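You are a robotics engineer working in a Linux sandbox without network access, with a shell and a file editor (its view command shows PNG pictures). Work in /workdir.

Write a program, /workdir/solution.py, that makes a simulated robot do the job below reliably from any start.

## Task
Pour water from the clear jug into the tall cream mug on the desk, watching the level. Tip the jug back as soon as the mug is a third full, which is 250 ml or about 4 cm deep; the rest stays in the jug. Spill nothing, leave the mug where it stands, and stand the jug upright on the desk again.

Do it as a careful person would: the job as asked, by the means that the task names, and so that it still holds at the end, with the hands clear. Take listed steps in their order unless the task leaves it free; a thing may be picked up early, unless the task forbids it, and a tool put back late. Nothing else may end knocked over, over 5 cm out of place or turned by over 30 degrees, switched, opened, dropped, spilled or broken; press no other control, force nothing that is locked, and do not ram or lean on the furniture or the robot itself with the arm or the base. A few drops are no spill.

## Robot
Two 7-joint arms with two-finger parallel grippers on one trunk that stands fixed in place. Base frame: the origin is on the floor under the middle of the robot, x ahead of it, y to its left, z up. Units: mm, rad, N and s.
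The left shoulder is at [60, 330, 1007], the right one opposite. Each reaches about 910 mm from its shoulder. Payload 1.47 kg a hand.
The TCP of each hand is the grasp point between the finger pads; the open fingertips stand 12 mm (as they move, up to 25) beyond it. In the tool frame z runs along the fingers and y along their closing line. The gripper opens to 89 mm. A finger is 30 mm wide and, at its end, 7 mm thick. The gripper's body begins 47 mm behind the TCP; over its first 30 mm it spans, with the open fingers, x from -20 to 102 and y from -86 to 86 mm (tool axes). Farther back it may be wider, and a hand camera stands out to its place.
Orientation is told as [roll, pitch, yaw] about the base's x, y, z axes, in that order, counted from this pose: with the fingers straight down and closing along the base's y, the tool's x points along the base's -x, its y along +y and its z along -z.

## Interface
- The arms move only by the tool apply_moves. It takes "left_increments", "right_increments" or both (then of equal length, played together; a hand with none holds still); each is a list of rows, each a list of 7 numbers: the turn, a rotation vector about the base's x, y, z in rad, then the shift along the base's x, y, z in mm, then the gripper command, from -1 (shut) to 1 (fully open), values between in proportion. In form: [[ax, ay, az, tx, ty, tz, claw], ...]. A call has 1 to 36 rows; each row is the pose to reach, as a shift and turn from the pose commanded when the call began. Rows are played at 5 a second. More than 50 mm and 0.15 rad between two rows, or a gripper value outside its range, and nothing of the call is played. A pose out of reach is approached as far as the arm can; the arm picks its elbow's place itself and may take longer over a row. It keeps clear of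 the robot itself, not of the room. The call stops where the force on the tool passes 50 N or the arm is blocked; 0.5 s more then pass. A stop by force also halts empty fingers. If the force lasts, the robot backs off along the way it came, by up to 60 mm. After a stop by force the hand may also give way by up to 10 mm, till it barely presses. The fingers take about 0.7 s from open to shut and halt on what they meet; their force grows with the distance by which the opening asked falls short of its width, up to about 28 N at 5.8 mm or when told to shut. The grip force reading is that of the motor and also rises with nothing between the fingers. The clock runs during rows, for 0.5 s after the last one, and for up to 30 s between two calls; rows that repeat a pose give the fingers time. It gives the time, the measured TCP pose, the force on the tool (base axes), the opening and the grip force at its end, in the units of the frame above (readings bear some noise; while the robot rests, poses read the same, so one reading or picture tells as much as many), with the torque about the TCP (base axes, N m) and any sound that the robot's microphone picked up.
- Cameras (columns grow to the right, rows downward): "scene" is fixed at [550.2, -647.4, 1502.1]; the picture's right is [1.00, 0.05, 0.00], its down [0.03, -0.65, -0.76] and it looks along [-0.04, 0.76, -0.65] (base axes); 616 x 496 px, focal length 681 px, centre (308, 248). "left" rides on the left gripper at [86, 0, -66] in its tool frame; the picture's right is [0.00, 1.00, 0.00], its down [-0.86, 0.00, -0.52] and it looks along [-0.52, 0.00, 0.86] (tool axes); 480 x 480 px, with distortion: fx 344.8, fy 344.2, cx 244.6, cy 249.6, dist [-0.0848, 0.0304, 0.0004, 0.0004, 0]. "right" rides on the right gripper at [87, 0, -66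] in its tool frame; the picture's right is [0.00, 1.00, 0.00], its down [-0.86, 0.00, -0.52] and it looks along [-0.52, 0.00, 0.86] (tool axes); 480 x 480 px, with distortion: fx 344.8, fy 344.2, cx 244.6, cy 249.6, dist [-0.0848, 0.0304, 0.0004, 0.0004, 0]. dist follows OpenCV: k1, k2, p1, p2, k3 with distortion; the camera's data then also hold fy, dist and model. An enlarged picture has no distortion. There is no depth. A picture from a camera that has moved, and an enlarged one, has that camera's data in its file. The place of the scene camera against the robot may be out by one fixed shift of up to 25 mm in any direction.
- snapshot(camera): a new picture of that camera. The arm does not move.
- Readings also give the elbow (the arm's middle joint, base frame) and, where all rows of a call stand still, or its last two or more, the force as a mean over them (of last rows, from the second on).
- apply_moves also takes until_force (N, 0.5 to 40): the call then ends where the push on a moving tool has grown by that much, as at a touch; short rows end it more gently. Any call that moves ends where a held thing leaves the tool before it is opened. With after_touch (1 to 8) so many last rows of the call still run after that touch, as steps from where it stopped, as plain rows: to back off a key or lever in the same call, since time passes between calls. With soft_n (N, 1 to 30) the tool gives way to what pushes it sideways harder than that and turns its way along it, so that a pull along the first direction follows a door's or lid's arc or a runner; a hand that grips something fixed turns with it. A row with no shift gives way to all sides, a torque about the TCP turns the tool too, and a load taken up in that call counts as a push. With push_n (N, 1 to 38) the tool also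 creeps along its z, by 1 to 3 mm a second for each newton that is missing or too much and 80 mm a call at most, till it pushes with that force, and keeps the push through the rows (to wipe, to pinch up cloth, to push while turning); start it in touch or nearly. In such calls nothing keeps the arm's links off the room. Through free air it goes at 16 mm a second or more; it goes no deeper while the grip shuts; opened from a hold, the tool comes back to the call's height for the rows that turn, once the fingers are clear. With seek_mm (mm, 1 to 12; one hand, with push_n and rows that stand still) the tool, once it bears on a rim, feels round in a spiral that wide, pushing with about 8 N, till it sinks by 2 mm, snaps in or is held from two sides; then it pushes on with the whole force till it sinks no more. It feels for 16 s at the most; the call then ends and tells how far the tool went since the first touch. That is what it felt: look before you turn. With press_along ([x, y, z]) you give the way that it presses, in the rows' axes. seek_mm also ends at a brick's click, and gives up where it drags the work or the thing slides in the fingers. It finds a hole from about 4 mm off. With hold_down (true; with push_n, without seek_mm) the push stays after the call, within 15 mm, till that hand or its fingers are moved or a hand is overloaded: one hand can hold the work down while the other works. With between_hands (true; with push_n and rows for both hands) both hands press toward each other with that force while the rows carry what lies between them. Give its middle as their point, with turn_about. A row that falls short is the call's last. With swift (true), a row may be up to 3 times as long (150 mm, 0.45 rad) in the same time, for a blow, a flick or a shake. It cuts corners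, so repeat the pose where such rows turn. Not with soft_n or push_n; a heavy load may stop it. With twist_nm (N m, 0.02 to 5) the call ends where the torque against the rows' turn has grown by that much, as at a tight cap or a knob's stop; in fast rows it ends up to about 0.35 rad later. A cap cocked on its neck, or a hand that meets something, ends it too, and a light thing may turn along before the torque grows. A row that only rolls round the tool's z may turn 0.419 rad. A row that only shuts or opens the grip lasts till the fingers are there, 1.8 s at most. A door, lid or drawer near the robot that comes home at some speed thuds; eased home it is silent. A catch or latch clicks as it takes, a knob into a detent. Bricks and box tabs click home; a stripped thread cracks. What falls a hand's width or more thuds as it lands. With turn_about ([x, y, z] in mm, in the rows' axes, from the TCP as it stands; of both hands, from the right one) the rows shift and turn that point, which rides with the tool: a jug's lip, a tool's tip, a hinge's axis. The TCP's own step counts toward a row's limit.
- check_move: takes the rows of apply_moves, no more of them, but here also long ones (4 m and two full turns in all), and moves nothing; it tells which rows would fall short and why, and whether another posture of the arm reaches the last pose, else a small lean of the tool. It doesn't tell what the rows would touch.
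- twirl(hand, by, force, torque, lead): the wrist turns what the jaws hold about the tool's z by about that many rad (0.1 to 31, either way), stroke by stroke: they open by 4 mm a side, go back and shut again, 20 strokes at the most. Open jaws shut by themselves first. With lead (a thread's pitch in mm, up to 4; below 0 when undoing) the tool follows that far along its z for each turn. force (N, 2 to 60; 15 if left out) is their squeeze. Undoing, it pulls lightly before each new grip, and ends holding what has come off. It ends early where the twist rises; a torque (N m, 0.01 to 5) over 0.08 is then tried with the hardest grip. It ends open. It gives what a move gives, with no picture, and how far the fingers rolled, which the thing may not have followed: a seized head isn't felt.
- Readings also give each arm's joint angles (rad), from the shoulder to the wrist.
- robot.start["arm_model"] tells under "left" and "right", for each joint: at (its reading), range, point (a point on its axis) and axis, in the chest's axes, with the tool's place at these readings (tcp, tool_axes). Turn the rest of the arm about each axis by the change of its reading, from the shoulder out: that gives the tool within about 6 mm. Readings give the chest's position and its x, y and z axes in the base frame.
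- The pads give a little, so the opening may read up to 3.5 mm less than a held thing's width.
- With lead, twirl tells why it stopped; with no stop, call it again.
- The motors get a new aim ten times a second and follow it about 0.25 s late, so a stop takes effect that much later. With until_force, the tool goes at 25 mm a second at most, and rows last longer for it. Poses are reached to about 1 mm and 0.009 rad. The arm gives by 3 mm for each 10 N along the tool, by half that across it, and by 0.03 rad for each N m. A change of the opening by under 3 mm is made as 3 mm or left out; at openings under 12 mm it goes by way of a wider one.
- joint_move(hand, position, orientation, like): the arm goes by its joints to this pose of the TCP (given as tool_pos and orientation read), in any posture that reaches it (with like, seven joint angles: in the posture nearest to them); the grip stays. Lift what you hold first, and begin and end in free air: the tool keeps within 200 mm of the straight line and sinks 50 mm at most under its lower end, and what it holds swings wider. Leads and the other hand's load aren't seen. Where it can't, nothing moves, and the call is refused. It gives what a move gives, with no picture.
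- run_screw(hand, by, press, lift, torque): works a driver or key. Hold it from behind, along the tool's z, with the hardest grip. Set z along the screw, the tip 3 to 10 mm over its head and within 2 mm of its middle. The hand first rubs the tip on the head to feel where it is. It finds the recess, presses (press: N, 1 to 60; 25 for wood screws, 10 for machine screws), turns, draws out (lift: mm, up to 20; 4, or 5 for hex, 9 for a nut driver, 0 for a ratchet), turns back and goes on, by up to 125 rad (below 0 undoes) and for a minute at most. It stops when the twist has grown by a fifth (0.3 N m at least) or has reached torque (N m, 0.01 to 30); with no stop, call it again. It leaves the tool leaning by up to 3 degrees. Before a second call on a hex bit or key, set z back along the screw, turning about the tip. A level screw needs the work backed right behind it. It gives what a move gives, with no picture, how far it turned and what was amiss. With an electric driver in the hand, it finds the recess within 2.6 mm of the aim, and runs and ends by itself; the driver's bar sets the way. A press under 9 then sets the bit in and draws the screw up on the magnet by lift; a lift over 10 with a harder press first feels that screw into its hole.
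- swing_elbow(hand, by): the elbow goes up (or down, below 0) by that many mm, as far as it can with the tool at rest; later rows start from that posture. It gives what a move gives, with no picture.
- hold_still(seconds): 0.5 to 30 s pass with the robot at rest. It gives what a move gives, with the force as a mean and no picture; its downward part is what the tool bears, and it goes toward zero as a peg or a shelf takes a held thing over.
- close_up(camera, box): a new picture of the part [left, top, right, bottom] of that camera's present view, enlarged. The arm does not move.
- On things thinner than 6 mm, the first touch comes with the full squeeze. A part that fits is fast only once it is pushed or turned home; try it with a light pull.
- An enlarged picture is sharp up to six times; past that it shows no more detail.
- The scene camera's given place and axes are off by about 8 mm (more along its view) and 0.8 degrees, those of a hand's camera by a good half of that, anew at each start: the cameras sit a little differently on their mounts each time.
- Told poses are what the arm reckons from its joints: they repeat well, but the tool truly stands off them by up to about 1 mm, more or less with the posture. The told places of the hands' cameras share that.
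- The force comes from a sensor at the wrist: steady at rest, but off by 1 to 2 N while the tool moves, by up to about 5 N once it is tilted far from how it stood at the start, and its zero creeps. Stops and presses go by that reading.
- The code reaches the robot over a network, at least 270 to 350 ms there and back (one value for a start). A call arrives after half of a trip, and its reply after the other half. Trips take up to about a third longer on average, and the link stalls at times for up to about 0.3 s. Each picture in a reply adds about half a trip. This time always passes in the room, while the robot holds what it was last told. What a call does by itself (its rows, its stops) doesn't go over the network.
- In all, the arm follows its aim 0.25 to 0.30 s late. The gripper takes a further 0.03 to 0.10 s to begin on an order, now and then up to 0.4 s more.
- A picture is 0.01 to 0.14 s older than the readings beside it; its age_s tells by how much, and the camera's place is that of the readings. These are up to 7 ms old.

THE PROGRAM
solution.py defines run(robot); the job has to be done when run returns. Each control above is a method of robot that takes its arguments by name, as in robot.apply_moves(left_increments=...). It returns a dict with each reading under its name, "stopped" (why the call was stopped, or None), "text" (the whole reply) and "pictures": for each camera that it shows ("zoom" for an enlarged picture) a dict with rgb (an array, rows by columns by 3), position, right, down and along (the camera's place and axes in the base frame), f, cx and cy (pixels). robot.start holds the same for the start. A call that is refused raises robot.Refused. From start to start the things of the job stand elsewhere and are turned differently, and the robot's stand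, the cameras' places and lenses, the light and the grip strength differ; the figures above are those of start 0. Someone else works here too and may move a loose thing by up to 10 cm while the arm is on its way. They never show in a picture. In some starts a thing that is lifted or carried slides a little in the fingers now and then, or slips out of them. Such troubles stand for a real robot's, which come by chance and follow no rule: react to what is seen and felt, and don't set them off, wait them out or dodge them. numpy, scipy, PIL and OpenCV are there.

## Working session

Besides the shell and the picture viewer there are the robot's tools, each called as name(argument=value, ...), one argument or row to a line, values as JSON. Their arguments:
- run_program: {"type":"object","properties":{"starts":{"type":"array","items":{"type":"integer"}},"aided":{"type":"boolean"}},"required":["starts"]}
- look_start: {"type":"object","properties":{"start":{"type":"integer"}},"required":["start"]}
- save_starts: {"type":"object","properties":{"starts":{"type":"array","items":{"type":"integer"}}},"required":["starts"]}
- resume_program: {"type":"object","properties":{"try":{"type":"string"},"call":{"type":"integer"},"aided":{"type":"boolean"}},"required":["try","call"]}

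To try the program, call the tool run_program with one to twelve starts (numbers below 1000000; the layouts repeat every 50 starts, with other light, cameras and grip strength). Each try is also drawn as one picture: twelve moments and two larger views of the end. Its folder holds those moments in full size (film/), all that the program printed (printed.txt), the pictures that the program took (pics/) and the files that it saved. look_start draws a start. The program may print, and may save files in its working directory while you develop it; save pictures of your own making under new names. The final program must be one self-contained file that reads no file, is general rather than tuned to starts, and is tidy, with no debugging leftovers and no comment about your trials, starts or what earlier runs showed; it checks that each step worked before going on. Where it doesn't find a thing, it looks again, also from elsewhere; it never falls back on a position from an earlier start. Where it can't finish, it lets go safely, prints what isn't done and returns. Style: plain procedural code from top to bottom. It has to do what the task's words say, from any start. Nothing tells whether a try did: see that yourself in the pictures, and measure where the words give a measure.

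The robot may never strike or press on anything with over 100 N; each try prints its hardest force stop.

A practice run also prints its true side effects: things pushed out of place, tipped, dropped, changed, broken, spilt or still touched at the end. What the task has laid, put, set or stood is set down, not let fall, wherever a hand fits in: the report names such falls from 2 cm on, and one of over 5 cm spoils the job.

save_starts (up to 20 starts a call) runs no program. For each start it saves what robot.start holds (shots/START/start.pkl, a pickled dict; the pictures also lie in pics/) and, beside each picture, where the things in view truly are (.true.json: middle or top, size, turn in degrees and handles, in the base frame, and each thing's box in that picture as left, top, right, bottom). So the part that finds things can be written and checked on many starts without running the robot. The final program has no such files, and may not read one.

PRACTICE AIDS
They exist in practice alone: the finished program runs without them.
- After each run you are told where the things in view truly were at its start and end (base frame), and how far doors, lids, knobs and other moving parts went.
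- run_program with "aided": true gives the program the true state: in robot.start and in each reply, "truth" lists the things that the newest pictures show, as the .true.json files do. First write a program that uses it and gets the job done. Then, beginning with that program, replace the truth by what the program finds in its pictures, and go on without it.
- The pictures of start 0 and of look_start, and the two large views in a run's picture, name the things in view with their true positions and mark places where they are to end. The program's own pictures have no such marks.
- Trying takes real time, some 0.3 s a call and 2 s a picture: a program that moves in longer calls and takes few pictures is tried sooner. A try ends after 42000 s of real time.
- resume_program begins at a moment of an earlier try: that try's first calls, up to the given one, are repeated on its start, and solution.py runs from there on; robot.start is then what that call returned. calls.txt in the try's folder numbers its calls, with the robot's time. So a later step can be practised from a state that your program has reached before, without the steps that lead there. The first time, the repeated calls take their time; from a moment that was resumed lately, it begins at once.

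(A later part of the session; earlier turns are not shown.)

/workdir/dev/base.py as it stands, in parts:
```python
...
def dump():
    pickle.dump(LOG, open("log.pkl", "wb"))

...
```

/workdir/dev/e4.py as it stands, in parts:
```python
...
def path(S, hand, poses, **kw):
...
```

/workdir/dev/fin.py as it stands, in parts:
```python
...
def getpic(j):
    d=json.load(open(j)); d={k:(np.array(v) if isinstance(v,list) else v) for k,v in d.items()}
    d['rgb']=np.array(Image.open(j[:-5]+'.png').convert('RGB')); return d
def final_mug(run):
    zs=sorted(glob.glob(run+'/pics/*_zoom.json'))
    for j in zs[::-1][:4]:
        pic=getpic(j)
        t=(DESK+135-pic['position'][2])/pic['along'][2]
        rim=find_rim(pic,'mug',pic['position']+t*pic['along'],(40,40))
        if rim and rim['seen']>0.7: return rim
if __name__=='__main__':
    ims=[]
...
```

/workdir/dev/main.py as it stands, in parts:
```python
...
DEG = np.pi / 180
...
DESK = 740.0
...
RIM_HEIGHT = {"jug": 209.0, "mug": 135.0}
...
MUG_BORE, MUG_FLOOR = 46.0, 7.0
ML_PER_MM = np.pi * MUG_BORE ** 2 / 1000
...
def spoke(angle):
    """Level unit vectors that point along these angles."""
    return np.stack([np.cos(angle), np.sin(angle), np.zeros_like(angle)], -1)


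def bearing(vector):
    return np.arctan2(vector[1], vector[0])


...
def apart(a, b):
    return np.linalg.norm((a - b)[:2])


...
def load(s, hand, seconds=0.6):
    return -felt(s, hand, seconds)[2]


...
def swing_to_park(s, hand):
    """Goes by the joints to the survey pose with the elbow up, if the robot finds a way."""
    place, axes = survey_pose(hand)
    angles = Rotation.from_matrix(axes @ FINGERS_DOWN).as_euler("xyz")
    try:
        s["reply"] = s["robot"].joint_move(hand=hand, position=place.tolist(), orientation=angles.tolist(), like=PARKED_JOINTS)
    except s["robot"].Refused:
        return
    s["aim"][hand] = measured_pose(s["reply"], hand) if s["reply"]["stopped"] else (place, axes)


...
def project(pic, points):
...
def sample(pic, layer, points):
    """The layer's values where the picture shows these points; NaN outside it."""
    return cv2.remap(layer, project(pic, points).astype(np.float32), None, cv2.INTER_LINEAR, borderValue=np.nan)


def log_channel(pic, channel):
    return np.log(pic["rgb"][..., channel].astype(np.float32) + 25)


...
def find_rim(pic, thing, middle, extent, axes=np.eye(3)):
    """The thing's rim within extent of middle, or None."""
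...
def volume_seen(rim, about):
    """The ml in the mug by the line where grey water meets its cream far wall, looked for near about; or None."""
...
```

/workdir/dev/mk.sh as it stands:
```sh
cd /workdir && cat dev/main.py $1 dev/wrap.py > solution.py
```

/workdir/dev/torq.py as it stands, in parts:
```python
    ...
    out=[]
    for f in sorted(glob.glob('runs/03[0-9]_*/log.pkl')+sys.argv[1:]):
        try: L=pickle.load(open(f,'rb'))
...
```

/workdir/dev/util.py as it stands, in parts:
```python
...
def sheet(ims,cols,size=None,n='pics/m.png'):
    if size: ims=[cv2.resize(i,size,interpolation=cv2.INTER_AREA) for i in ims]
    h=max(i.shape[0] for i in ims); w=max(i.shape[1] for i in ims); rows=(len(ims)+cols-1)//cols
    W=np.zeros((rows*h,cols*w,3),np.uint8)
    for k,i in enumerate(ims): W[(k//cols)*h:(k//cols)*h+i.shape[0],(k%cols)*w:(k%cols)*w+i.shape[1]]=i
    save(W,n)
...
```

run_program(
  starts=[229,218,219,225,207,220,202,213,227,256,209,204],
  aided=true,
)

```text
start 229: the program ran to its end; ended at 306 s after 182 calls; force stops 0; side effects: none; picture: runs/041_start229/film.png
truly, at the start (base frame, mm): water jug middle [641.0, -263.0, 845.0], turned -51.0 degrees; mug middle [610.0, 299.0, 808.0], turned -145.0 degrees
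truly, at the end (base frame, mm): water jug middle [663.0, -5.0, 845.0], turned 69.0 degrees; mug middle [610.0, 299.0, 808.0], turned -145.0 degrees
truly, parts that move: audio interface phantom switch turns from 0 (shut) to 50 (open) degrees: -0 at the start, -0 to -0 on the way, -0 at the end; audio interface gain knob turns from 0 (shut) to 270 (open) degrees: 0 at the start, 0 to 0 on the way, 0 at the end; audio interface monitor knob turns from 0 (shut) to 270 (open) degrees: 135 at the start, 135 to 135 on the way, 135 at the end; tablet power button slides from 0 (shut) to 1 (open) mm: -0 at the start, -0 to -0 on the way, -0 at the end; little desk lamp power button slides from 0 (shut) to 3 (open) mm: -0 at the start, -0 to -0 on the way, -0 at the end; far screen power button slides from 0 (shut) to 2 (open) mm: -0 at the start, -0 to -0 on the way, -0 at the end
44 survey   jug err [-0.9 -1.8] -0.4
122 shift_jug   by right to [ 624. -207.] 36
168 take_handle True  left
213 pour   t 204.0 tilt 54.0 about 0 w 15.7 (True, array([-9.5, -1.8,  2.1]), None)
286 put_back   jug err [-4.5 -2.3] -0.6 w 15.7 h [-3. -1.  2.]
306 look_again  
Done: the mug holds about 250 ml and the jug stands on the desk.

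start 218: the program ran to its end; ended at 371 s after 211 calls; force stops 0; side effects: none; picture: runs/041_start218/film.png
truly, at the start (base frame, mm): water jug middle [715.0, -304.0, 845.0], turned -6.0 degrees; mug middle [745.0, 302.0, 808.0], turned 79.0 degrees
truly, at the end (base frame, mm): water jug middle [631.0, 52.0, 845.0], turned 103.0 degrees; mug middle [745.0, 302.0, 808.0], turned 79.0 degrees
truly, parts that move: tablet power button slides from 0 (shut) to 1 (open) mm: -0 at the start, -0 to -0 on the way, -0 at the end; little desk lamp power button slides from 0 (shut) to 3 (open) mm: -0 at the start, -0 to -0 on the way, -0 at the end; audio interface monitor knob turns from 0 (shut) to 270 (open) degrees: 135 at the start, 135 to 135 on the way, 135 at the end; audio interface phantom switch turns from 0 (shut) to 50 (open) degrees: -0 at the start, -0 to -0 on the way, -0 at the end; audio interface gain knob turns from 0 (shut) to 270 (open) degrees: 0 at the start, 0 to 0 on the way, 0 at the end; far screen power button slides from 0 (shut) to 2 (open) mm: -0 at the start, -0 to -0 on the way, -0 at the end
48 survey   jug err [0.7 0.9] 0.3
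93 shift_jug   by right to [ 616. -226.] 35
179 shift_jug   by right to [ 616. -226.] 35
224 take_handle True  left
270 pour   t 259.8 tilt 54.0 about 0 w 16.5 (True, array([-1.2, -3.6, 13.6]), None)
348 put_back   jug err [ 4.  -2.2] -30.8 w 16.7 h [ -5.   0. -22.]
371 look_again  
Done: the mug holds about 250 ml and the jug stands on the desk.

start 219: the program ran to its end; ended at 310 s after 189 calls; force stops 0; side effects: none; picture: runs/041_start219/film.png
truly, at the start (base frame, mm): water jug middle [675.0, -317.0, 845.0], turned -138.0 degrees; mug middle [697.0, 222.0, 808.0], turned -98.0 degrees
truly, at the end (base frame, mm): water jug middle [653.0, -43.0, 845.0], turned 66.0 degrees; mug middle [697.0, 222.0, 808.0], turned -98.0 degrees
truly, parts that move: tablet power button slides from 0 (shut) to 1 (open) mm: -0 at the start, -0 to -0 on the way, -0 at the end; little desk lamp power button slides from 0 (shut) to 3 (open) mm: -0 at the start, -0 to -0 on the way, -0 at the end; audio interface gain knob turns from 0 (shut) to 270 (open) degrees: 0 at the start, 0 to 0 on the way, 0 at the end; audio interface phantom switch turns from 0 (shut) to 50 (open) degrees: -0 at the start, -0 to -0 on the way, -0 at the end; audio interface monitor knob turns from 0 (shut) to 270 (open) degrees: 135 at the start, 135 to 135 on the way, 135 at the end; far screen power button slides from 0 (shut) to 2 (open) mm: -0 at the start, -0 to -0 on the way, -0 at the end
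44 survey   jug err [-2.3 -1.9] -1.6
133 shift_jug   by right to [ 614. -220.] 35
178 take_handle True  left
221 pour   t 211.5 tilt 54.0 about 0 w 15.7 (True, array([-13.6,   2.2,   1.4]), None)
291 put_back   jug err [-3.2 -2.8] -0.6 w 15.7 h [-2. -2.  1.]
310 look_again  
Done: the mug holds about 250 ml and the jug stands on the desk.

start 225: the program ran to its end; ended at 302 s after 171 calls; force stops 0; side effects: none; picture: runs/041_start225/film.png
truly, at the start (base frame, mm): water jug middle [742.0, -148.0, 845.0], turned 97.0 degrees; mug middle [841.0, 256.0, 808.0], turned -146.0 degrees
truly, at the end (base frame, mm): water jug middle [720.0, 479.0, 845.0], turned 72.0 degrees; mug middle [841.0, 256.0, 808.0], turned -146.0 degrees
truly, parts that move: tablet power button slides from 0 (shut) to 1 (open) mm: -0 at the start, -0 to -0 on the way, -0 at the end; little desk lamp power button slides from 0 (shut) to 3 (open) mm: -0 at the start, -0 to -0 on the way, -0 at the end; audio interface gain knob turns from 0 (shut) to 270 (open) degrees: 0 at the start, 0 to 0 on the way, 0 at the end; audio interface phantom switch turns from 0 (shut) to 50 (open) degrees: -0 at the start, -0 to -0 on the way, -0 at the end; audio interface monitor knob turns from 0 (shut) to 270 (open) degrees: 135 at the start, 135 to 135 on the way, 135 at the end; far screen power button slides from 0 (shut) to 2 (open) mm: -0 at the start, -0 to -0 on the way, -0 at the end
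46 survey   jug err [-0.2  1.3] 1.0
124 shift_jug   by right lean to [ 687. -145.] 43
167 take_handle True  left
212 pour   t 201.7 tilt 54.0 about 0 w 15.6 (True, array([-9.5, -3.9,  4.5]), None)
278 put_back   jug err [0.2 1.2] -1.1 w 15.6 h [-3. -1. -2.]
302 look_again  
Done: the mug holds about 250 ml and the jug stands on the desk.

start 207: the program ran to its end; ended at 312 s after 192 calls; force stops 0; side effects: none; picture: runs/041_start207/film.png
truly, at the start (base frame, mm): water jug middle [682.0, -277.0, 845.0], turned 83.0 degrees; mug middle [709.0, 178.0, 808.0], turned 123.0 degrees
truly, at the end (base frame, mm): water jug middle [645.0, -159.0, 845.0], turned 65.0 degrees; mug middle [709.0, 178.0, 808.0], turned 123.0 degrees
truly, parts that move: audio interface phantom switch turns from 0 (shut) to 50 (open) degrees: -0 at the start, -0 to -0 on the way, -0 at the end; audio interface gain knob turns from 0 (shut) to 270 (open) degrees: 0 at the start, 0 to 0 on the way, 0 at the end; audio interface monitor knob turns from 0 (shut) to 270 (open) degrees: 135 at the start, 135 to 135 on the way, 135 at the end; little desk lamp power button slides from 0 (shut) to 3 (open) mm: -0 at the start, -0 to -0 on the way, -0 at the end; far screen power button slides from 0 (shut) to 2 (open) mm: -0 at the start, -0 to -0 on the way, -0 at the end
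45 survey   jug err [0.3 2.8] -0.8
126 shift_jug   by right to [ 662. -178.] 60
171 take_handle True  left
212 pour   t 202.6 tilt 54.0 about 0 w 15.9 (True, array([-6.1, -4.4, 24.1]), None)
293 put_back   jug err [19.4  9.1] -5.6 w 18.3 h [-15.  -1. -21.]
312 look_again  
Done: the mug holds about 250 ml and the jug stands on the desk.

start 220: the program ran to its end; ended at 212 s after 111 calls; force stops 0; side effects: none; picture: runs/041_start220/film.png
truly, at the start (base frame, mm): water jug middle [723.0, -141.0, 845.0], turned 46.0 degrees; mug middle [685.0, 252.0, 808.0], turned -138.0 degrees
truly, at the end (base frame, mm): water jug middle [715.0, -45.0, 845.0], turned 98.0 degrees; mug middle [685.0, 252.0, 808.0], turned -138.0 degrees
truly, parts that move: little desk lamp power button slides from 0 (shut) to 3 (open) mm: -0 at the start, -0 to -0 on the way, -0 at the end; audio interface gain knob turns from 0 (shut) to 270 (open) degrees: 0 at the start, 0 to 0 on the way, 0 at the end; audio interface phantom switch turns from 0 (shut) to 50 (open) degrees: -0 at the start, -0 to -0 on the way, -0 at the end; audio interface monitor knob turns from 0 (shut) to 270 (open) degrees: 135 at the start, 135 to 135 on the way, 135 at the end; far screen power button slides from 0 (shut) to 2 (open) mm: -0 at the start, -0 to -0 on the way, -0 at the end
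44 survey   jug err [1.1 1.8] -0.1
73 take_handle True  left
117 pour   t 107.4 tilt 54.0 about 0 w 15.3 (True, array([-18.9,   1.1,   4. ]), None)
192 put_back   jug err [-0.7 -6.8] -29.8 w 17.6 h [ -3.  -1. -17.]
212 look_again  
Done: the mug holds about 250 ml and the jug stands on the desk.

start 202: the program ran to its end; ended at 322 s after 248 calls; force stops 0; side effects: none; picture: runs/041_start202/film.png
truly, at the start (base frame, mm): water jug middle [632.0, -227.0, 845.0], turned 83.0 degrees; mug middle [557.0, 84.0, 808.0], turned -87.0 degrees
truly, at the end (base frame, mm): water jug middle [636.0, -168.0, 845.0], turned -42.0 degrees; mug middle [557.0, 84.0, 808.0], turned -87.0 degrees; far screen middle [962.0, 167.0, 1136.0], turned -74.0 degrees
truly, parts that move: tablet power button slides from 0 (shut) to 1 (open) mm: -0 at the start, -0 to -0 on the way, -0 at the end; audio interface phantom switch turns from 0 (shut) to 50 (open) degrees: -0 at the start, -0 to -0 on the way, -0 at the end; audio interface gain knob turns from 0 (shut) to 270 (open) degrees: 0 at the start, 0 to 0 on the way, 0 at the end; audio interface monitor knob turns from 0 (shut) to 270 (open) degrees: 135 at the start, 135 to 135 on the way, 135 at the end; near screen power button slides from 0 (shut) to 2 (open) mm: -0 at the start, -0 to -0 on the way, -0 at the end
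46 survey   jug err [0.4 1.1] -0.5
141 shift_jug   by right to [ 641. -251.] -52
202 take_handle True  right
237 pour   t 227.7 tilt 54.0 about 0 w 15.5 (True, array([-5.8, -6.7,  1.1]), None)
302 put_back   jug err [-0.3 -0.7] -0.2 w 15.5 h [-3.  1.  1.]
322 look_again  
Done: the mug holds about 250 ml and the jug stands on the desk.

start 213: the program ran to its end; ended at 450 s after 270 calls; force stops 0; side effects: none; picture: runs/041_start213/film.png
truly, at the start (base frame, mm): water jug middle [630.0, -39.0, 845.0], turned -97.0 degrees; mug middle [822.0, 303.0, 808.0], turned -41.0 degrees
truly, at the end (base frame, mm): water jug middle [684.0, 113.0, 845.0], turned 91.0 degrees; mug middle [822.0, 303.0, 808.0], turned -41.0 degrees
truly, parts that move: little desk lamp power button slides from 0 (shut) to 3 (open) mm: -0 at the start, -0 to -0 on the way, -0 at the end; tablet power button slides from 0 (shut) to 1 (open) mm: -0 at the start, -0 to -0 on the way, -0 at the end; audio interface phantom switch turns from 0 (shut) to 50 (open) degrees: -0 at the start, -0 to -0 on the way, -0 at the end; audio interface gain knob turns from 0 (shut) to 270 (open) degrees: 0 at the start, 0 to 0 on the way, 0 at the end; far screen power button slides from 0 (shut) to 2 (open) mm: -0 at the start, -0 to -0 on the way, -0 at the end
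46 survey   jug err [-0.2 -2.2] -1.2
130 shift_jug   by right to [622. -11.] -53
181 shift_jug   by right lean to [622. -11.] 49
272 shift_jug   by right to [622. -36.] 47
314 take_handle True  left
356 pour   t 345.8 tilt 54.0 about 0 w 17.2 (True, array([-11.6,  -7.1,   0.9]), None)
429 put_back   jug err [12.5  2.5] -11.7 w 16.8 h [ -4.  -1. -20.]
449 look_again  
Done: the mug holds about 250 ml and the jug stands on the desk.

start 227: the program ran to its end; ended at 391 s after 234 calls; force stops 0; side effects: none; picture: runs/041_start227/film.png
truly, at the start (base frame, mm): water jug middle [701.0, -12.0, 845.0], turned -94.0 degrees; mug middle [787.0, 385.0, 808.0], turned 15.0 degrees
truly, at the end (base frame, mm): water jug middle [699.0, 142.0, 845.0], turned 82.0 degrees; mug middle [787.0, 385.0, 808.0], turned 15.0 degrees
truly, parts that move: little desk lamp power button slides from 0 (shut) to 3 (open) mm: -0 at the start, -0 to -0 on the way, -0 at the end; tablet power button slides from 0 (shut) to 1 (open) mm: -0 at the start, -0 to -0 on the way, -0 at the end; audio interface gain knob turns from 0 (shut) to 270 (open) degrees: 0 at the start, 0 to 0 on the way, 0 at the end; audio interface phantom switch turns from 0 (shut) to 50 (open) degrees: -0 at the start, -0 to -0 on the way, -0 at the end; far screen power button slides from 0 (shut) to 2 (open) mm: -0 at the start, -0 to -0 on the way, -0 at the end
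47 survey   jug err [-0.1 -2.8] -0.0
124 shift_jug   by left lean to [620.  16.] -49
218 shift_jug   by left lean to [620.  16.] 51
260 take_handle True  left
303 pour   t 294.1 tilt 54.0 about 0 w 15.5 (True, array([-9.9, -2.6,  3.2]), None)
371 put_back   jug err [-0.3  0.2] -0.6 w 15.5 h [-3. -2. -1.]
391 look_again  
Done: the mug holds about 250 ml and the jug stands on the desk.

start 256: the program ran to its end; ended at 209 s after 108 calls; force stops 0; side effects: none; picture: runs/041_start256/film.png
truly, at the start (base frame, mm): water jug middle [670.0, -43.0, 845.0], turned 92.0 degrees; mug middle [802.0, 234.0, 808.0], turned 64.0 degrees
truly, at the end (base frame, mm): water jug middle [698.0, -19.0, 845.0], turned 70.0 degrees; mug middle [802.0, 234.0, 808.0], turned 64.0 degrees
truly, parts that move: little desk lamp power button slides from 0 (shut) to 3 (open) mm: -0 at the start, -0 to -0 on the way, -0 at the end; audio interface gain knob turns from 0 (shut) to 270 (open) degrees: 0 at the start, 0 to 0 on the way, 0 at the end; audio interface phantom switch turns from 0 (shut) to 50 (open) degrees: -0 at the start, -0 to -0 on the way, -0 at the end; far screen power button slides from 0 (shut) to 2 (open) mm: -0 at the start, -0 to -0 on the way, -0 at the end
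47 survey   jug err [-1.1  1.4] -1.2
77 take_handle True  left
117 pour   t 107.7 tilt 54.0 about 0 w 15.5 (True, array([-11.1,  -1.3,   2.8]), None)
187 put_back   jug err [-1.9 -1.1] -0.9 w 15.5 h [-3. -1. -0.]
209 look_again  
Done: the mug holds about 250 ml and the jug stands on the desk.

start 209: the program ran to its end; ended at 294 s after 168 calls; force stops 0; side effects: none; picture: runs/041_start209/film.png
truly, at the start (base frame, mm): water jug middle [628.0, -129.0, 845.0], turned -71.0 degrees; mug middle [857.0, 203.0, 808.0], turned -82.0 degrees
truly, at the end (base frame, mm): water jug middle [679.0, 426.0, 845.0], turned 104.0 degrees; mug middle [857.0, 203.0, 808.0], turned -82.0 degrees
truly, parts that move: tablet power button slides from 0 (shut) to 1 (open) mm: -0 at the start, -0 to -0 on the way, -0 at the end; little desk lamp power button slides from 0 (shut) to 3 (open) mm: -0 at the start, -0 to -0 on the way, -0 at the end; audio interface gain knob turns from 0 (shut) to 270 (open) degrees: 0 at the start, 0 to 0 on the way, 0 at the end; far screen power button slides from 0 (shut) to 2 (open) mm: -0 at the start, -0 to -0 on the way, -0 at the end; audio interface phantom switch turns from 0 (shut) to 50 (open) degrees: -0 at the start, -0 to -0 on the way, -0 at the end
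45 survey   jug err [ 0.1 -2.1] -0.6
122 shift_jug   by right to [618. -97.] 43
163 take_handle True  left
203 pour   t 193.2 tilt 54.0 about 0 w 15.7 (True, array([-8.9, -6.3,  2. ]), None)
271 put_back   jug err [7.6 2.7] -17.4 w 17.6 h [ -3.  -1. -20.]
294 look_again  
Done: the mug holds about 250 ml and the jug stands on the desk.

start 204: the program ran to its end; ended at 317 s after 250 calls; force stops 0; side effects: none; picture: runs/041_start204/film.png
truly, at the start (base frame, mm): water jug middle [673.0, -204.0, 845.0], turned 163.0 degrees; mug middle [639.0, 57.0, 808.0], turned -70.0 degrees
truly, at the end (base frame, mm): water jug middle [699.0, -213.0, 845.0], turned -48.0 degrees; mug middle [639.0, 57.0, 808.0], turned -70.0 degrees
truly, parts that move: tablet power button slides from 0 (shut) to 1 (open) mm: -0 at the start, -0 to -0 on the way, -0 at the end; audio interface phantom switch turns from 0 (shut) to 50 (open) degrees: -0 at the start, -0 to -0 on the way, -0 at the end; audio interface gain knob turns from 0 (shut) to 270 (open) degrees: 0 at the start, 0 to 0 on the way, 0 at the end; audio interface monitor knob turns from 0 (shut) to 270 (open) degrees: 135 at the start, 135 to 135 on the way, 135 at the end; near screen power button slides from 0 (shut) to 2 (open) mm: -0 at the start, -0 to -0 on the way, -0 at the end; far screen power button slides from 0 (shut) to 2 (open) mm: -0 at the start, -0 to -0 on the way, -0 at the end
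44 survey   jug err [-2.6  0.1] 1.3
134 shift_jug   by right to [ 637. -222.] -49
192 take_handle True  right
227 pour   t 216.6 tilt 54.0 about 0 w 15.6 (True, array([-7.5, -4.9,  1. ]), None)
296 put_back   jug err [ 5.7 -3.7] -0.0 w 15.6 h [-5.  1. -2.]
317 look_again  
Done: the mug holds about 250 ml and the jug stands on the desk.
```

```bash
cd /workdir && sed -i "s#glob.glob('runs/03\[0-9\]_\*/log.pkl')+sys.argv\[1:\]#sys.argv[1:]#" dev/torq.py && python dev/torq.py runs/041_*/log.pkl && cp dev/main.py solution.py && cp dev/main.py dev/main_v9.py && python -c "import solution" && awk 'length>130' solution.py
```

```text
45.9 805 951 13.4 041_start left 041_start220
45.1 757 952 13.2 041_start left 041_start256
44.8 792 976 13.0 116_start left 041_start218
44.7 787 973 13.3 090_start left 041_start207
44.6 785 951 13.2 089_start left 041_start219
44.4 783 952 13.2 089_start left 041_start229
44.0 777 951 13.2 091_start left 041_start225
39.1 708 949 13.0 087_start left 041_start209
38.3 703 1006 13.3 096_pour right 041_start204
38.1 684 953 13.4 184_put_back left 041_start213
38.0 691 1006 13.6 096_pour right 041_start202
37.2 673 954 13.4 162_put_back left 041_start227
[]
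loads [13.   13.02 13.25 13.4  13.6 ]
```

run_program(
  starts=[30,31,32,33,34,35,36,37,38,39,40,41],
  aided=false,
)

```text
start 30: the program ran to its end; ended at 238 s after 145 calls; force stops 0; side effects: none; picture: runs/042_start30/film.png
truly, at the start (base frame, mm): water jug middle [683.0, -205.0, 845.0], turned -69.0 degrees; mug middle [662.0, 188.0, 808.0], turned 162.0 degrees
truly, at the end (base frame, mm): water jug middle [711.0, -68.0, 845.0], turned -36.0 degrees; mug middle [662.0, 188.0, 808.0], turned 162.0 degrees
truly, parts that move: tablet power button slides from 0 (shut) to 1 (open) mm: -0 at the start, -0 to -0 on the way, -0 at the end; little desk lamp power button slides from 0 (shut) to 3 (open) mm: -0 at the start, -0 to -0 on the way, -0 at the end; audio interface phantom switch turns from 0 (shut) to 50 (open) degrees: -0 at the start, -0 to -0 on the way, -0 at the end; audio interface gain knob turns from 0 (shut) to 270 (open) degrees: 0 at the start, 0 to 0 on the way, 0 at the end; audio interface monitor knob turns from 0 (shut) to 270 (open) degrees: 135 at the start, 135 to 135 on the way, 135 at the end; far screen power button slides from 0 (shut) to 2 (open) mm: -0 at the start, -0 to -0 on the way, -0 at the end
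Done: the mug holds about 256 ml and the jug stands on the desk.

start 31: the program ran to its end; ended at 369 s after 213 calls; force stops 0; side effects: none; picture: runs/042_start31/film.png
truly, at the start (base frame, mm): water jug middle [579.0, -143.0, 845.0], turned -75.0 degrees; mug middle [640.0, 104.0, 808.0], turned -17.0 degrees
truly, at the end (base frame, mm): water jug middle [579.0, -236.0, 845.0], turned 57.0 degrees; mug middle [640.0, 104.0, 808.0], turned -17.0 degrees
truly, parts that move: tablet power button slides from 0 (shut) to 1 (open) mm: -0 at the start, -0 to -0 on the way, -0 at the end; little desk lamp power button slides from 0 (shut) to 3 (open) mm: -0 at the start, -0 to -0 on the way, -0 at the end; audio interface gain knob turns from 0 (shut) to 270 (open) degrees: 0 at the start, 0 to 0 on the way, 0 at the end; audio interface phantom switch turns from 0 (shut) to 50 (open) degrees: -0 at the start, -0 to -0 on the way, -0 at the end; audio interface monitor knob turns from 0 (shut) to 270 (open) degrees: 135 at the start, 135 to 135 on the way, 135 at the end; far screen power button slides from 0 (shut) to 2 (open) mm: -0 at the start, -0 to -0 on the way, -0 at the end
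Done: the mug holds about 246 ml and the jug stands on the desk.

start 32: the program ran to its end; ended at 246 s after 145 calls; force stops 0; side effects: none; picture: runs/042_start32/film.png
truly, at the start (base frame, mm): water jug middle [669.0, -156.0, 845.0], turned 65.0 degrees; mug middle [612.0, 214.0, 808.0], turned -47.0 degrees
truly, at the end (base frame, mm): water jug middle [667.0, -119.0, 845.0], turned 63.0 degrees; mug middle [612.0, 214.0, 808.0], turned -47.0 degrees
truly, parts that move: tablet power button slides from 0 (shut) to 1 (open) mm: -0 at the start, -0 to -0 on the way, -0 at the end; little desk lamp power button slides from 0 (shut) to 3 (open) mm: -0 at the start, -0 to -0 on the way, -0 at the end; audio interface gain knob turns from 0 (shut) to 270 (open) degrees: 0 at the start, 0 to 0 on the way, 0 at the end; audio interface phantom switch turns from 0 (shut) to 50 (open) degrees: -0 at the start, -0 to -0 on the way, -0 at the end; audio interface monitor knob turns from 0 (shut) to 270 (open) degrees: 135 at the start, 135 to 135 on the way, 135 at the end; far screen power button slides from 0 (shut) to 2 (open) mm: -0 at the start, -0 to -0 on the way, -0 at the end
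Done: the mug holds about 297 ml and the jug stands on the desk.

start 33: the program ran to its end; ended at 328 s after 193 calls; force stops 0; side effects: none; picture: runs/042_start33/film.png
truly, at the start (base frame, mm): water jug middle [662.0, -222.0, 845.0], turned 169.0 degrees; mug middle [730.0, 280.0, 808.0], turned 87.0 degrees
truly, at the end (base frame, mm): water jug middle [704.0, -28.0, 845.0], turned 69.0 degrees; mug middle [730.0, 280.0, 808.0], turned 87.0 degrees
truly, parts that move: tablet power button slides from 0 (shut) to 1 (open) mm: -0 at the start, -0 to -0 on the way, -0 at the end; little desk lamp power button slides from 0 (shut) to 3 (open) mm: -0 at the start, -0 to -0 on the way, -0 at the end; audio interface gain knob turns from 0 (shut) to 270 (open) degrees: 0 at the start, 0 to 0 on the way, 0 at the end; audio interface phantom switch turns from 0 (shut) to 50 (open) degrees: -0 at the start, -0 to -0 on the way, -0 at the end; audio interface monitor knob turns from 0 (shut) to 270 (open) degrees: 135 at the start, 135 to 135 on the way, 135 at the end; far screen power button slides from 0 (shut) to 2 (open) mm: -0 at the start, -0 to -0 on the way, -0 at the end
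Done: the mug holds about 256 ml and the jug stands on the desk.

start 34: the program ran to its end; ended at 367 s after 273 calls; force stops 0; side effects: none; picture: runs/042_start34/film.png
truly, at the start (base frame, mm): water jug middle [628.0, -258.0, 845.0], turned 97.0 degrees; mug middle [623.0, 44.0, 808.0], turned 119.0 degrees; tablet power button middle [842.0, 37.0, 941.0], slid to -0.0 (shut 0.0, open 1.0)
truly, at the end (base frame, mm): water jug middle [649.0, -249.0, 845.0], turned -49.0 degrees; mug middle [623.0, 44.0, 808.0], turned 119.0 degrees
truly, parts that move: tablet power button slides from 0 (shut) to 1 (open) mm: -0 at the start, -0 to -0 on the way, -0 at the end; audio interface gain knob turns from 0 (shut) to 270 (open) degrees: 0 at the start, 0 to 0 on the way, 0 at the end; audio interface phantom switch turns from 0 (shut) to 50 (open) degrees: -0 at the start, -0 to -0 on the way, -0 at the end; audio interface monitor knob turns from 0 (shut) to 270 (open) degrees: 135 at the start, 135 to 135 on the way, 135 at the end; near screen power button slides from 0 (shut) to 2 (open) mm: -0 at the start, -0 to -0 on the way, -0 at the end; far screen power button slides from 0 (shut) to 2 (open) mm: -0 at the start, -0 to -0 on the way, -0 at the end
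Done: the mug holds about 271 ml and the jug stands on the desk.

start 35: the program ran to its end; ended at 356 s after 271 calls; force stops 0; side effects: none; picture: runs/042_start35/film.png
truly, at the start (base frame, mm): water jug middle [601.0, -336.0, 845.0], turned 174.0 degrees; mug middle [667.0, 119.0, 808.0], turned 16.0 degrees
truly, at the end (base frame, mm): water jug middle [688.0, -148.0, 845.0], turned -42.0 degrees; mug middle [667.0, 119.0, 808.0], turned 16.0 degrees
truly, parts that move: tablet power button slides from 0 (shut) to 1 (open) mm: -0 at the start, -0 to -0 on the way, -0 at the end; audio interface phantom switch turns from 0 (shut) to 50 (open) degrees: -0 at the start, -0 to -0 on the way, -0 at the end; audio interface gain knob turns from 0 (shut) to 270 (open) degrees: 0 at the start, 0 to 0 on the way, 0 at the end; audio interface monitor knob turns from 0 (shut) to 270 (open) degrees: 135 at the start, 135 to 135 on the way, 135 at the end; near screen power button slides from 0 (shut) to 2 (open) mm: -0 at the start, -0 to -0 on the way, -0 at the end
Done: the mug holds about 232 ml and the jug stands on the desk.

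start 36: the program ran to its end; ended at 428 s after 279 calls; force stops 0; side effects: none; picture: runs/042_start36/film.png
truly, at the start (base frame, mm): water jug middle [732.0, -261.0, 845.0], turned -102.0 degrees; mug middle [667.0, 252.0, 808.0], turned -126.0 degrees
truly, at the end (base frame, mm): water jug middle [722.0, -61.0, 845.0], turned 68.0 degrees; mug middle [667.0, 252.0, 808.0], turned -126.0 degrees
truly, parts that move: audio interface gain knob turns from 0 (shut) to 270 (open) degrees: 0 at the start, 0 to 0 on the way, 0 at the end; audio interface phantom switch turns from 0 (shut) to 50 (open) degrees: -0 at the start, -0 to -0 on the way, -0 at the end; audio interface monitor knob turns from 0 (shut) to 270 (open) degrees: 135 at the start, 135 to 135 on the way, 135 at the end; little desk lamp power button slides from 0 (shut) to 3 (open) mm: -0 at the start, -0 to -0 on the way, -0 at the end; far screen power button slides from 0 (shut) to 2 (open) mm: -0 at the start, -0 to -0 on the way, -0 at the end
Done: the mug holds about 264 ml and the jug stands on the desk.

start 37: the program ran to its end; ended at 388 s after 257 calls; force stops 0; side effects: none; picture: runs/042_start37/film.png
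truly, at the start (base frame, mm): water jug middle [620.0, -117.0, 845.0], turned 103.0 degrees; mug middle [596.0, 268.0, 808.0], turned 57.0 degrees
truly, at the end (base frame, mm): water jug middle [648.0, -100.0, 845.0], turned 62.0 degrees; mug middle [596.0, 268.0, 808.0], turned 57.0 degrees
truly, parts that move: tablet power button slides from 0 (shut) to 1 (open) mm: -0 at the start, -0 to -0 on the way, -0 at the end; audio interface phantom switch turns from 0 (shut) to 50 (open) degrees: -0 at the start, -0 to -0 on the way, -0 at the end; little desk lamp power button slides from 0 (shut) to 3 (open) mm: -0 at the start, -0 to -0 on the way, -0 at the end; audio interface monitor knob turns from 0 (shut) to 270 (open) degrees: 135 at the start, 135 to 135 on the way, 135 at the end; audio interface gain knob turns from 0 (shut) to 270 (open) degrees: 0 at the start, 0 to 0 on the way, 0 at the end; far screen power button slides from 0 (shut) to 2 (open) mm: -0 at the start, -0 to -0 on the way, -0 at the end
Done: the mug holds about 272 ml and the jug stands on the desk.

start 38: the program ran to its end; ended at 367 s after 236 calls; force stops 0; side effects: none; picture: runs/042_start38/film.png
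truly, at the start (base frame, mm): water jug middle [614.0, -126.0, 845.0], turned -81.0 degrees; mug middle [599.0, 286.0, 808.0], turned 145.0 degrees
truly, at the end (base frame, mm): water jug middle [671.0, -24.0, 845.0], turned 122.0 degrees; mug middle [599.0, 286.0, 808.0], turned 145.0 degrees; far screen middle [962.0, 167.0, 1136.0], turned -74.0 degrees
truly, parts that move: tablet power button slides from 0 (shut) to 1 (open) mm: -0 at the start, -0 to -0 on the way, -0 at the end; little desk lamp power button slides from 0 (shut) to 3 (open) mm: -0 at the start, -0 to -0 on the way, -0 at the end; audio interface gain knob turns from 0 (shut) to 270 (open) degrees: 0 at the start, 0 to 0 on the way, 0 at the end; audio interface phantom switch turns from 0 (shut) to 50 (open) degrees: -0 at the start, -0 to -0 on the way, -0 at the end; audio interface monitor knob turns from 0 (shut) to 270 (open) degrees: 135 at the start, 135 to 135 on the way, 135 at the end; far screen power button slides from 0 (shut) to 2 (open) mm: -0 at the start, -0 to -0 on the way, -0 at the end
Beginning anew, since the fingers did not come out of the handle.
Done: the mug holds about 246 ml and the jug stands on the desk.

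start 39: the program ran to its end; ended at 348 s after 212 calls; force stops 0; side effects: none; picture: runs/042_start39/film.png
truly, at the start (base frame, mm): water jug middle [560.0, -49.0, 845.0], turned -57.0 degrees; mug middle [620.0, 176.0, 808.0], turned 101.0 degrees
truly, at the end (base frame, mm): water jug middle [626.0, -175.0, 845.0], turned 57.0 degrees; mug middle [620.0, 176.0, 808.0], turned 101.0 degrees; far screen middle [962.0, 167.0, 1136.0], turned -74.0 degrees
truly, parts that move: tablet power button slides from 0 (shut) to 1 (open) mm: -0 at the start, -0 to -0 on the way, -0 at the end; audio interface phantom switch turns from 0 (shut) to 50 (open) degrees: -0 at the start, -0 to -0 on the way, -0 at the end; audio interface monitor knob turns from 0 (shut) to 270 (open) degrees: 135 at the start, 135 to 135 on the way, 135 at the end; little desk lamp power button slides from 0 (shut) to 3 (open) mm: -0 at the start, -0 to -0 on the way, -0 at the end; audio interface gain knob turns from 0 (shut) to 270 (open) degrees: 0 at the start, 0 to 0 on the way, 0 at the end; far screen power button slides from 0 (shut) to 2 (open) mm: -0 at the start, -0 to -0 on the way, -0 at the end
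Done: the mug holds about 250 ml and the jug stands on the desk.

start 40: the program ran to its end; ended at 344 s after 214 calls; force stops 0; side effects: none; picture: runs/042_start40/film.png
truly, at the start (base frame, mm): water jug middle [694.0, -254.0, 845.0], turned 109.0 degrees; mug middle [716.0, 176.0, 808.0], turned -97.0 degrees
truly, at the end (base frame, mm): water jug middle [656.0, -92.0, 845.0], turned 63.0 degrees; mug middle [716.0, 176.0, 808.0], turned -97.0 degrees
truly, parts that move: tablet power button slides from 0 (shut) to 1 (open) mm: -0 at the start, -0 to -0 on the way, -0 at the end; little desk lamp power button slides from 0 (shut) to 3 (open) mm: -0 at the start, -0 to -0 on the way, -0 at the end; audio interface phantom switch turns from 0 (shut) to 50 (open) degrees: -0 at the start, -0 to -0 on the way, -0 at the end; audio interface gain knob turns from 0 (shut) to 270 (open) degrees: 0 at the start, 0 to 0 on the way, 0 at the end; audio interface monitor knob turns from 0 (shut) to 270 (open) degrees: 135 at the start, 135 to 135 on the way, 135 at the end; far screen power button slides from 0 (shut) to 2 (open) mm: -0 at the start, -0 to -0 on the way, -0 at the end
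Done: the mug holds about 256 ml and the jug stands on the desk.

start 41: the program ran to its end; ended at 240 s after 132 calls; force stops 0; side effects: none; picture: runs/042_start41/film.png
truly, at the start (base frame, mm): water jug middle [652.0, -123.0, 845.0], turned 60.0 degrees; mug middle [784.0, 274.0, 808.0], turned 50.0 degrees
truly, at the end (base frame, mm): water jug middle [700.0, 1.0, 845.0], turned 71.0 degrees; mug middle [784.0, 274.0, 808.0], turned 50.0 degrees
truly, parts that move: tablet power button slides from 0 (shut) to 1 (open) mm: -0 at the start, -0 to -0 on the way, -0 at the end; little desk lamp power button slides from 0 (shut) to 3 (open) mm: -0 at the start, -0 to -0 on the way, -0 at the end; audio interface gain knob turns from 0 (shut) to 270 (open) degrees: 0 at the start, 0 to 0 on the way, 0 at the end; audio interface phantom switch turns from 0 (shut) to 50 (open) degrees: -0 at the start, -0 to -0 on the way, -0 at the end; far screen power button slides from 0 (shut) to 2 (open) mm: -0 at the start, -0 to -0 on the way, -0 at the end
Done: the mug holds about 253 ml and the jug stands on the desk.
```

```bash
cd /workdir && cmp solution.py dev/main.py && cat > dev/seq.py <<'EOF'
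import sys; sys.path.insert(0,'dev')
from fin import *
def pour_pics(run):
    calls={int(l.split()[0]):float(l.split()[1]) for l in open(run+'/calls.txt') if l[0].isdigit()}
    out=[]
    for j in sorted(glob.glob(run+'/pics/*_zoom.json')):
        n=int(j.split('/')[-1][:3]); out.append((n,calls.get(n),getpic(j)))
    best=[]
    for k in range(len(out)):
        g=[o for o in out if np.linalg.norm(o[2]['position']-out[k][2]['position'])<3 and abs(o[0]-out[k][0])<60]
        if len(g)>len(best): best=g
    return best
def mug_rim(run,g):
    pic=g[0][2]; ray=pic['along']+pic['right']*(pic['rgb'].shape[1]/2-pic['cx'])/pic['f']+pic['down']*(pic['rgb'].shape[0]/2-pic['cy'])/pic['f']
    t=(DESK+135-pic['position'][2])/ray[2]
    return find_rim(pic,'mug',pic['position']+t*ray,(40,40))
if __name__=='__main__':
    run=sys.argv[1]; g=pour_pics(run); r0=mug_rim(run,g); ims=[]
    for n,t,pic in g[2:]:
        rim=find_rim(pic,'mug',r0['middle'],(15,15))
        vs=[rim and volume_seen(rim,a) for a in (20,100,180,260)]
        print(n,t,rim and round(rim['seen'],2),[v and round(v) for v in vs])
        c=project(pic,r0['middle']).astype(int); im=np.pad(pic['rgb'],((200,200),(200,200),(0,0)))[c[1]+200-170:c[1]+200+130,c[0]+200-150:c[0]+200+150].copy()
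        cv2.putText(im,'%d %s'%(n,t),(3,15),0,0.5,(0,255,0),1); ims.append(im)
    sheet(ims[-12:],4)
EOF
python dev/fin.py runs/042_*; python dev/seq.py runs/042_start32
```

```text
runs/042_start30 elev 70 scale 1.014 255 Done: the mug holds about 256 ml and the
runs/042_start31 elev 69 scale 1.043 248 Done: the mug holds about 246 ml and the
runs/042_start32 elev 71 scale 1.030 298 Done: the mug holds about 297 ml and the
runs/042_start33 elev 69 scale 1.023 257 Done: the mug holds about 256 ml and the
runs/042_start34 elev 70 scale 1.028 270 Done: the mug holds about 271 ml and the
runs/042_start35 elev 70 scale 1.022 232 Done: the mug holds about 232 ml and the
runs/042_start36 elev 70 scale 1.010 265 Done: the mug holds about 264 ml and the
runs/042_start37 elev 70 scale 1.010 273 Done: the mug holds about 272 ml and the
runs/042_start38 elev 70 scale 1.031 245 Done: the mug holds about 246 ml and the
runs/042_start39 elev 70 scale 1.040 250 Done: the mug holds about 250 ml and the
runs/042_start40 elev 69 scale 0.995 258 Done: the mug holds about 256 ml and the
runs/042_start41 elev 69 scale 1.057 253 Done: the mug holds about 253 ml and the
90 145.7 0.77 [None, None, None, None]
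93 150.4 0.78 [None, None, None, None]
95 155.0 0.72 [None, None, None, None]
98 162.5 0.73 [None, None, None, None]
100 165.7 0.7 [48, 48, None, None]
102 167.9 0.75 [100, 118, 119, None]
105 169.6 0.77 [None, 165, 165, 180]
107 170.2 0.78 [None, 173, 173, 180]
109 176.3 0.72 [None, None, 260, 265]
112 190.3 0.74 [None, None, None, 280]
118 200.7 0.79 [None, None, None, 295]
```

View /workdir/pics/m.png

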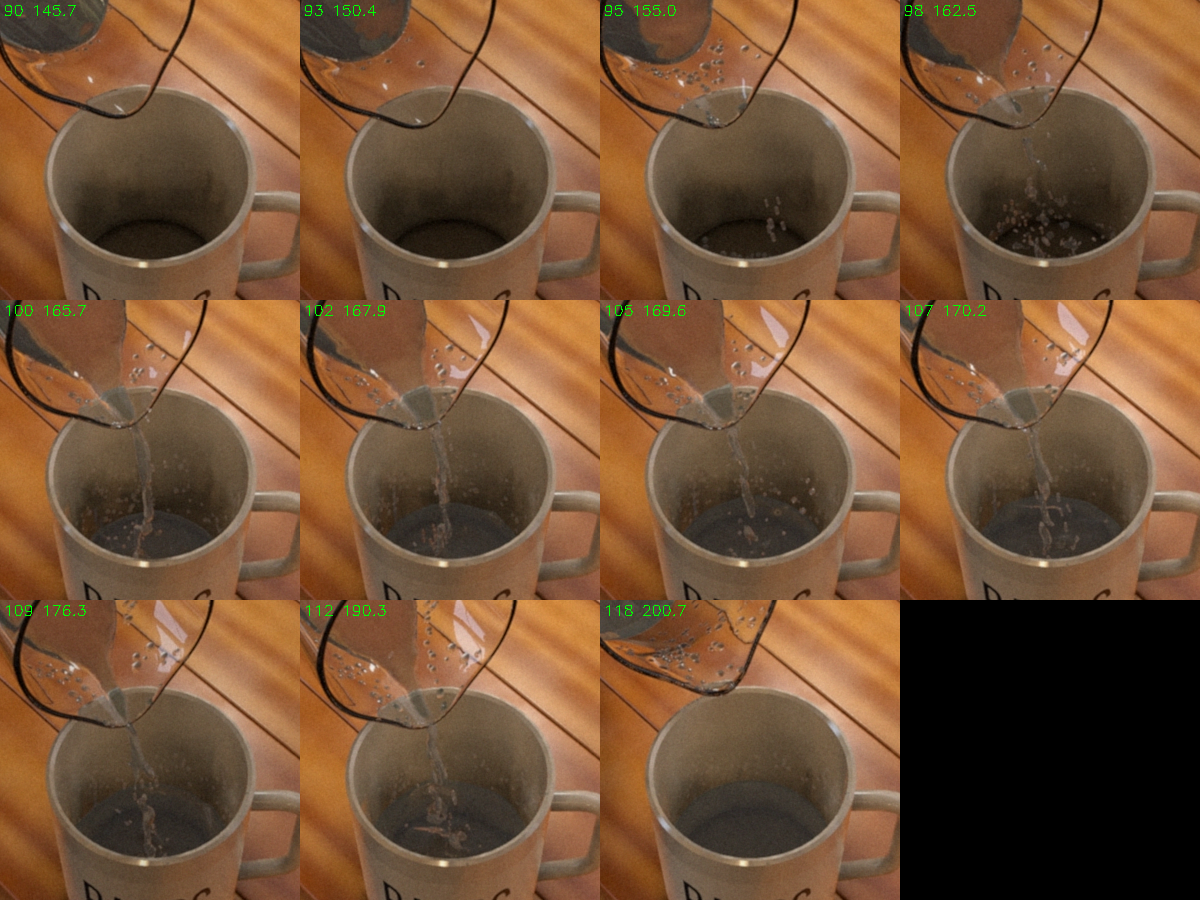

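```bash
cd /workdir && sh dev/mk.sh "" && cat > dev/lev.py <<'EOF'
import sys,pickle; sys.path.insert(0,'dev')
from seq import *
from multiprocessing import Pool
def profile(rim):
    pic = dict(rim["pic"], position=rim["pic"]["position"] + rim["middle"] - rim["by_size"])
    depths = np.arange(-12.0, 75.1, 0.25)
    ways = spoke(bearing(rim["middle"] - pic["position"]) + np.arange(-70, 71) * DEG)
    wall = rim["middle"] + MUG_BORE * ways + (MUG_FLOOR + depths - RIM_HEIGHT["mug"])[:, None, None] * Z
    w = sample(pic, log_channel(pic, 0) - log_channel(pic, 2), wall)
    steep = (pic["position"] - rim["middle"])[2] / apart(pic["position"], rim["middle"])
    return depths, w.astype(np.float32), steep
def job(run):
    try:
        g=pour_pics(run); r0=mug_rim(run,g); out=[]
        for n,t,pic in g[2:]:
            rim=find_rim(pic,'mug',r0['middle'],(15,15))
            out.append(rim and profile(rim))
        return run,out,profile(final_mug(run))
    except Exception as e: return run,None,str(e)
if __name__=='__main__':
    runs=sorted(sum([glob.glob('runs/%s_*'%k) for k in sys.argv[1:]],[]))
    with Pool() as p: R=p.map(job,runs)
    pickle.dump([r for r in R if r[1]],open('dev/lev.pkl','wb')); print([r for r in R if not r[1]])
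EOF
python dev/lev.py 030 031 036 042 && cat > dev/lev2.py <<'EOF'
import sys,pickle; sys.path.insert(0,'dev')
from main import *
R=pickle.load(open('dev/lev.pkl','rb'))
def read(p,lo=-10,hi=62,half=30):
    d,w,steep=p; k=(d>=lo)&(d<=hi); d=d[k]
    warmth=np.median(w[k,70-half:71+half],1); warmth[MUG_FLOOR+d<135-1.9*MUG_BORE*steep]=np.nan
    rise=np.nan_to_num(np.convolve(warmth,np.r_[np.ones(8),0,-np.ones(8)]/8,'valid'))
    i=rise.argmax(); other=rise.copy(); other[max(0,i-24):i+24]=0
    return d[i+8]*ML_PER_MM,rise[i],other.max()
if __name__=='__main__':
  for run,ps,f in R:
    print(run[5:].replace('_start','/'),' '.join('-' if p is None or read(p)[1]<0.045 else '%.0f:%.0f%s'%(read(p)[0],100*read(p)[1],'!' if read(p)[2]>0.045 else '') for p in ps),'=> %.0f:%.0f'%(read(f)[0],100*read(f)[1]))
EOF
python dev/lev2.py
```

```text
[]
030/0 - - - 18:11 101:11 143:13 186:12 259:11 259:16 => 263:12
030/2 - - - 10:5 28:12 101:16 148:16 213:15 251:17 263:17 => 258:14
030/55 - - - - 52:9 57:12 98:13 135:16 181:16 191:16 238:14 233:18 => 214:15
030/57 - - - - 78:13 153:13 179:11 243:12 258:12 => 253:11
031/62 - - - 13:8 83:15 111:16 193:12 221:14 231:15 249:20 => 246:17
031/63 - - - - 60:7 93:11 153:11 208:11 249:11 266:12 => 253:10
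031/64 - - - - 83:9 150:10 184:12 243:12 246:13 => 251:13
031/65 - - - 15:5 57:11 98:12 160:12 196:11 251:11 263:12 => 246:12
031/66 - - - - 37:9 103:14 130:13 198:14 229:12 259:15 => 256:12
031/67 - - - - 22:10 60:12 121:12 198:11 216:12 231:13 256:12 => 251:11
031/68 - - - -10:5 47:11 143:11 179:12 209:12 253:11 258:13 => 271:12
031/69 - - - - 58:12 135:14 150:14 201:14 256:13 271:14 => 279:12
031/70 - - - - 70:12 148:12 188:13 234:11 261:14 => 266:12
031/72 - - - 13:9 85:9 135:11 218:13 239:11 271:15 => 274:12
031/73 - - - - -2:11 93:11 140:12 191:12 251:12 251:11 => 259:12
031/74 - - - - 17:7 25:15 113:18 158:15 188:16 229:12 259:17 => 268:15
036/101 - - - 53:7 63:12 116:12 178:10 241:10 251:13 => 251:10
036/103 - - - - 38:7 108:12 145:12 196:13 266:9 261:12 => 278:13
036/105 - - - -22:7 38:13 105:16 170:17 203:15 256:14 279:14 => 284:11
036/107 - - - - 63:12 125:11 170:11 209:13 246:12 249:13 => 243:12
036/110 - - - - 73:8 146:12 194:11 211:12 243:11 251:13 => 263:12
036/112 - - - - 85:18 153:14 178:16 249:17 264:20 => 266:18
036/114 - - - - 70:13 138:18 173:17 233:14 243:16 261:16 => 256:14
036/118 - - - - 53:15 88:16 138:16 191:15 256:14 264:15 => 261:10
036/121 - - - 27:7 90:8 133:9 196:9 219:7 263:10 => 278:9
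036/124 - - - - 40:14 121:16 156:16 206:16 239:16 264:15 => 271:13
036/126 - - - -18:5 93:10 151:13 186:12 233:10 261:16 => 269:11
036/129 - - - 38:8 52:11 128:10 156:14 209:13 239:12 253:15 => 254:13
042/30 - - - 15:10 48:9 100:12 165:13 170:13 239:10 256:15 => 256:13
042/31 - - - 13:5 60:13 120:13 110:13 128:14 174:11 211:13 226:13 231:14 => 248:13
042/32 - - - - 48:12 118:11 166:9 173:10 266:9 281:6 296:12 => 297:12
042/33 - - - 18:7 78:14 115:13 173:11 239:13 251:14 => 256:13
042/34 - - - - 52:11 96:11 151:10 179:10 254:11 269:12 => 271:11
042/35 - - - - 80:10 155:12 218:11 243:13 231:14 => 231:13
042/36 - - - - 47:13 118:15 166:14 218:13 243:13 261:14 => 264:14
042/37 - - - 12:10 71:17 121:16 168:14 248:14 259:15 => 273:15
042/38 - - - - - - 105:7 131:14 189:13 224:14 249:13 => 244:11
042/39 - - - - 71:14 110:14 186:7 206:14 249:8 253:13 => 249:13
042/40 - - - - 60:12 118:12 188:9 199:12 239:11 246:13 => 259:12
042/41 - - - 33:5 52:11 88:12 131:9 176:11 238:12 243:13 => 254:12
```

run_program(
  starts=[32],
  aided=true,
)

```text
start 32: the program ran to its end; ended at 239 s after 141 calls; force stops 0; side effects: none; picture: runs/043_start32/film.png
truly, at the start (base frame, mm): water jug middle [669.0, -156.0, 845.0], turned 65.0 degrees; mug middle [612.0, 214.0, 808.0], turned -47.0 degrees
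truly, at the end (base frame, mm): water jug middle [663.0, -119.0, 845.0], turned 63.0 degrees; mug middle [612.0, 214.0, 808.0], turned -47.0 degrees
truly, parts that move: tablet power button slides from 0 (shut) to 1 (open) mm: -0 at the start, -0 to -0 on the way, -0 at the end; little desk lamp power button slides from 0 (shut) to 3 (open) mm: -0 at the start, -0 to -0 on the way, -0 at the end; audio interface gain knob turns from 0 (shut) to 270 (open) degrees: 0 at the start, 0 to 0 on the way, 0 at the end; audio interface phantom switch turns from 0 (shut) to 50 (open) degrees: -0 at the start, -0 to -0 on the way, -0 at the end; audio interface monitor knob turns from 0 (shut) to 270 (open) degrees: 135 at the start, 135 to 135 on the way, 135 at the end; far screen power button slides from 0 (shut) to 2 (open) mm: -0 at the start, -0 to -0 on the way, -0 at the end
43 survey   jug err [-0.2  2.3] 0.2
75 take_handle True  left
148 pour   seen 246 weighed 203
220 put_back   jug err [ 5.  -2.4] -1.6 w 15.3 h [ -2.  -1. -10.]
239 look_again  
Done: the mug holds about 245 ml and the jug stands on the desk.
```

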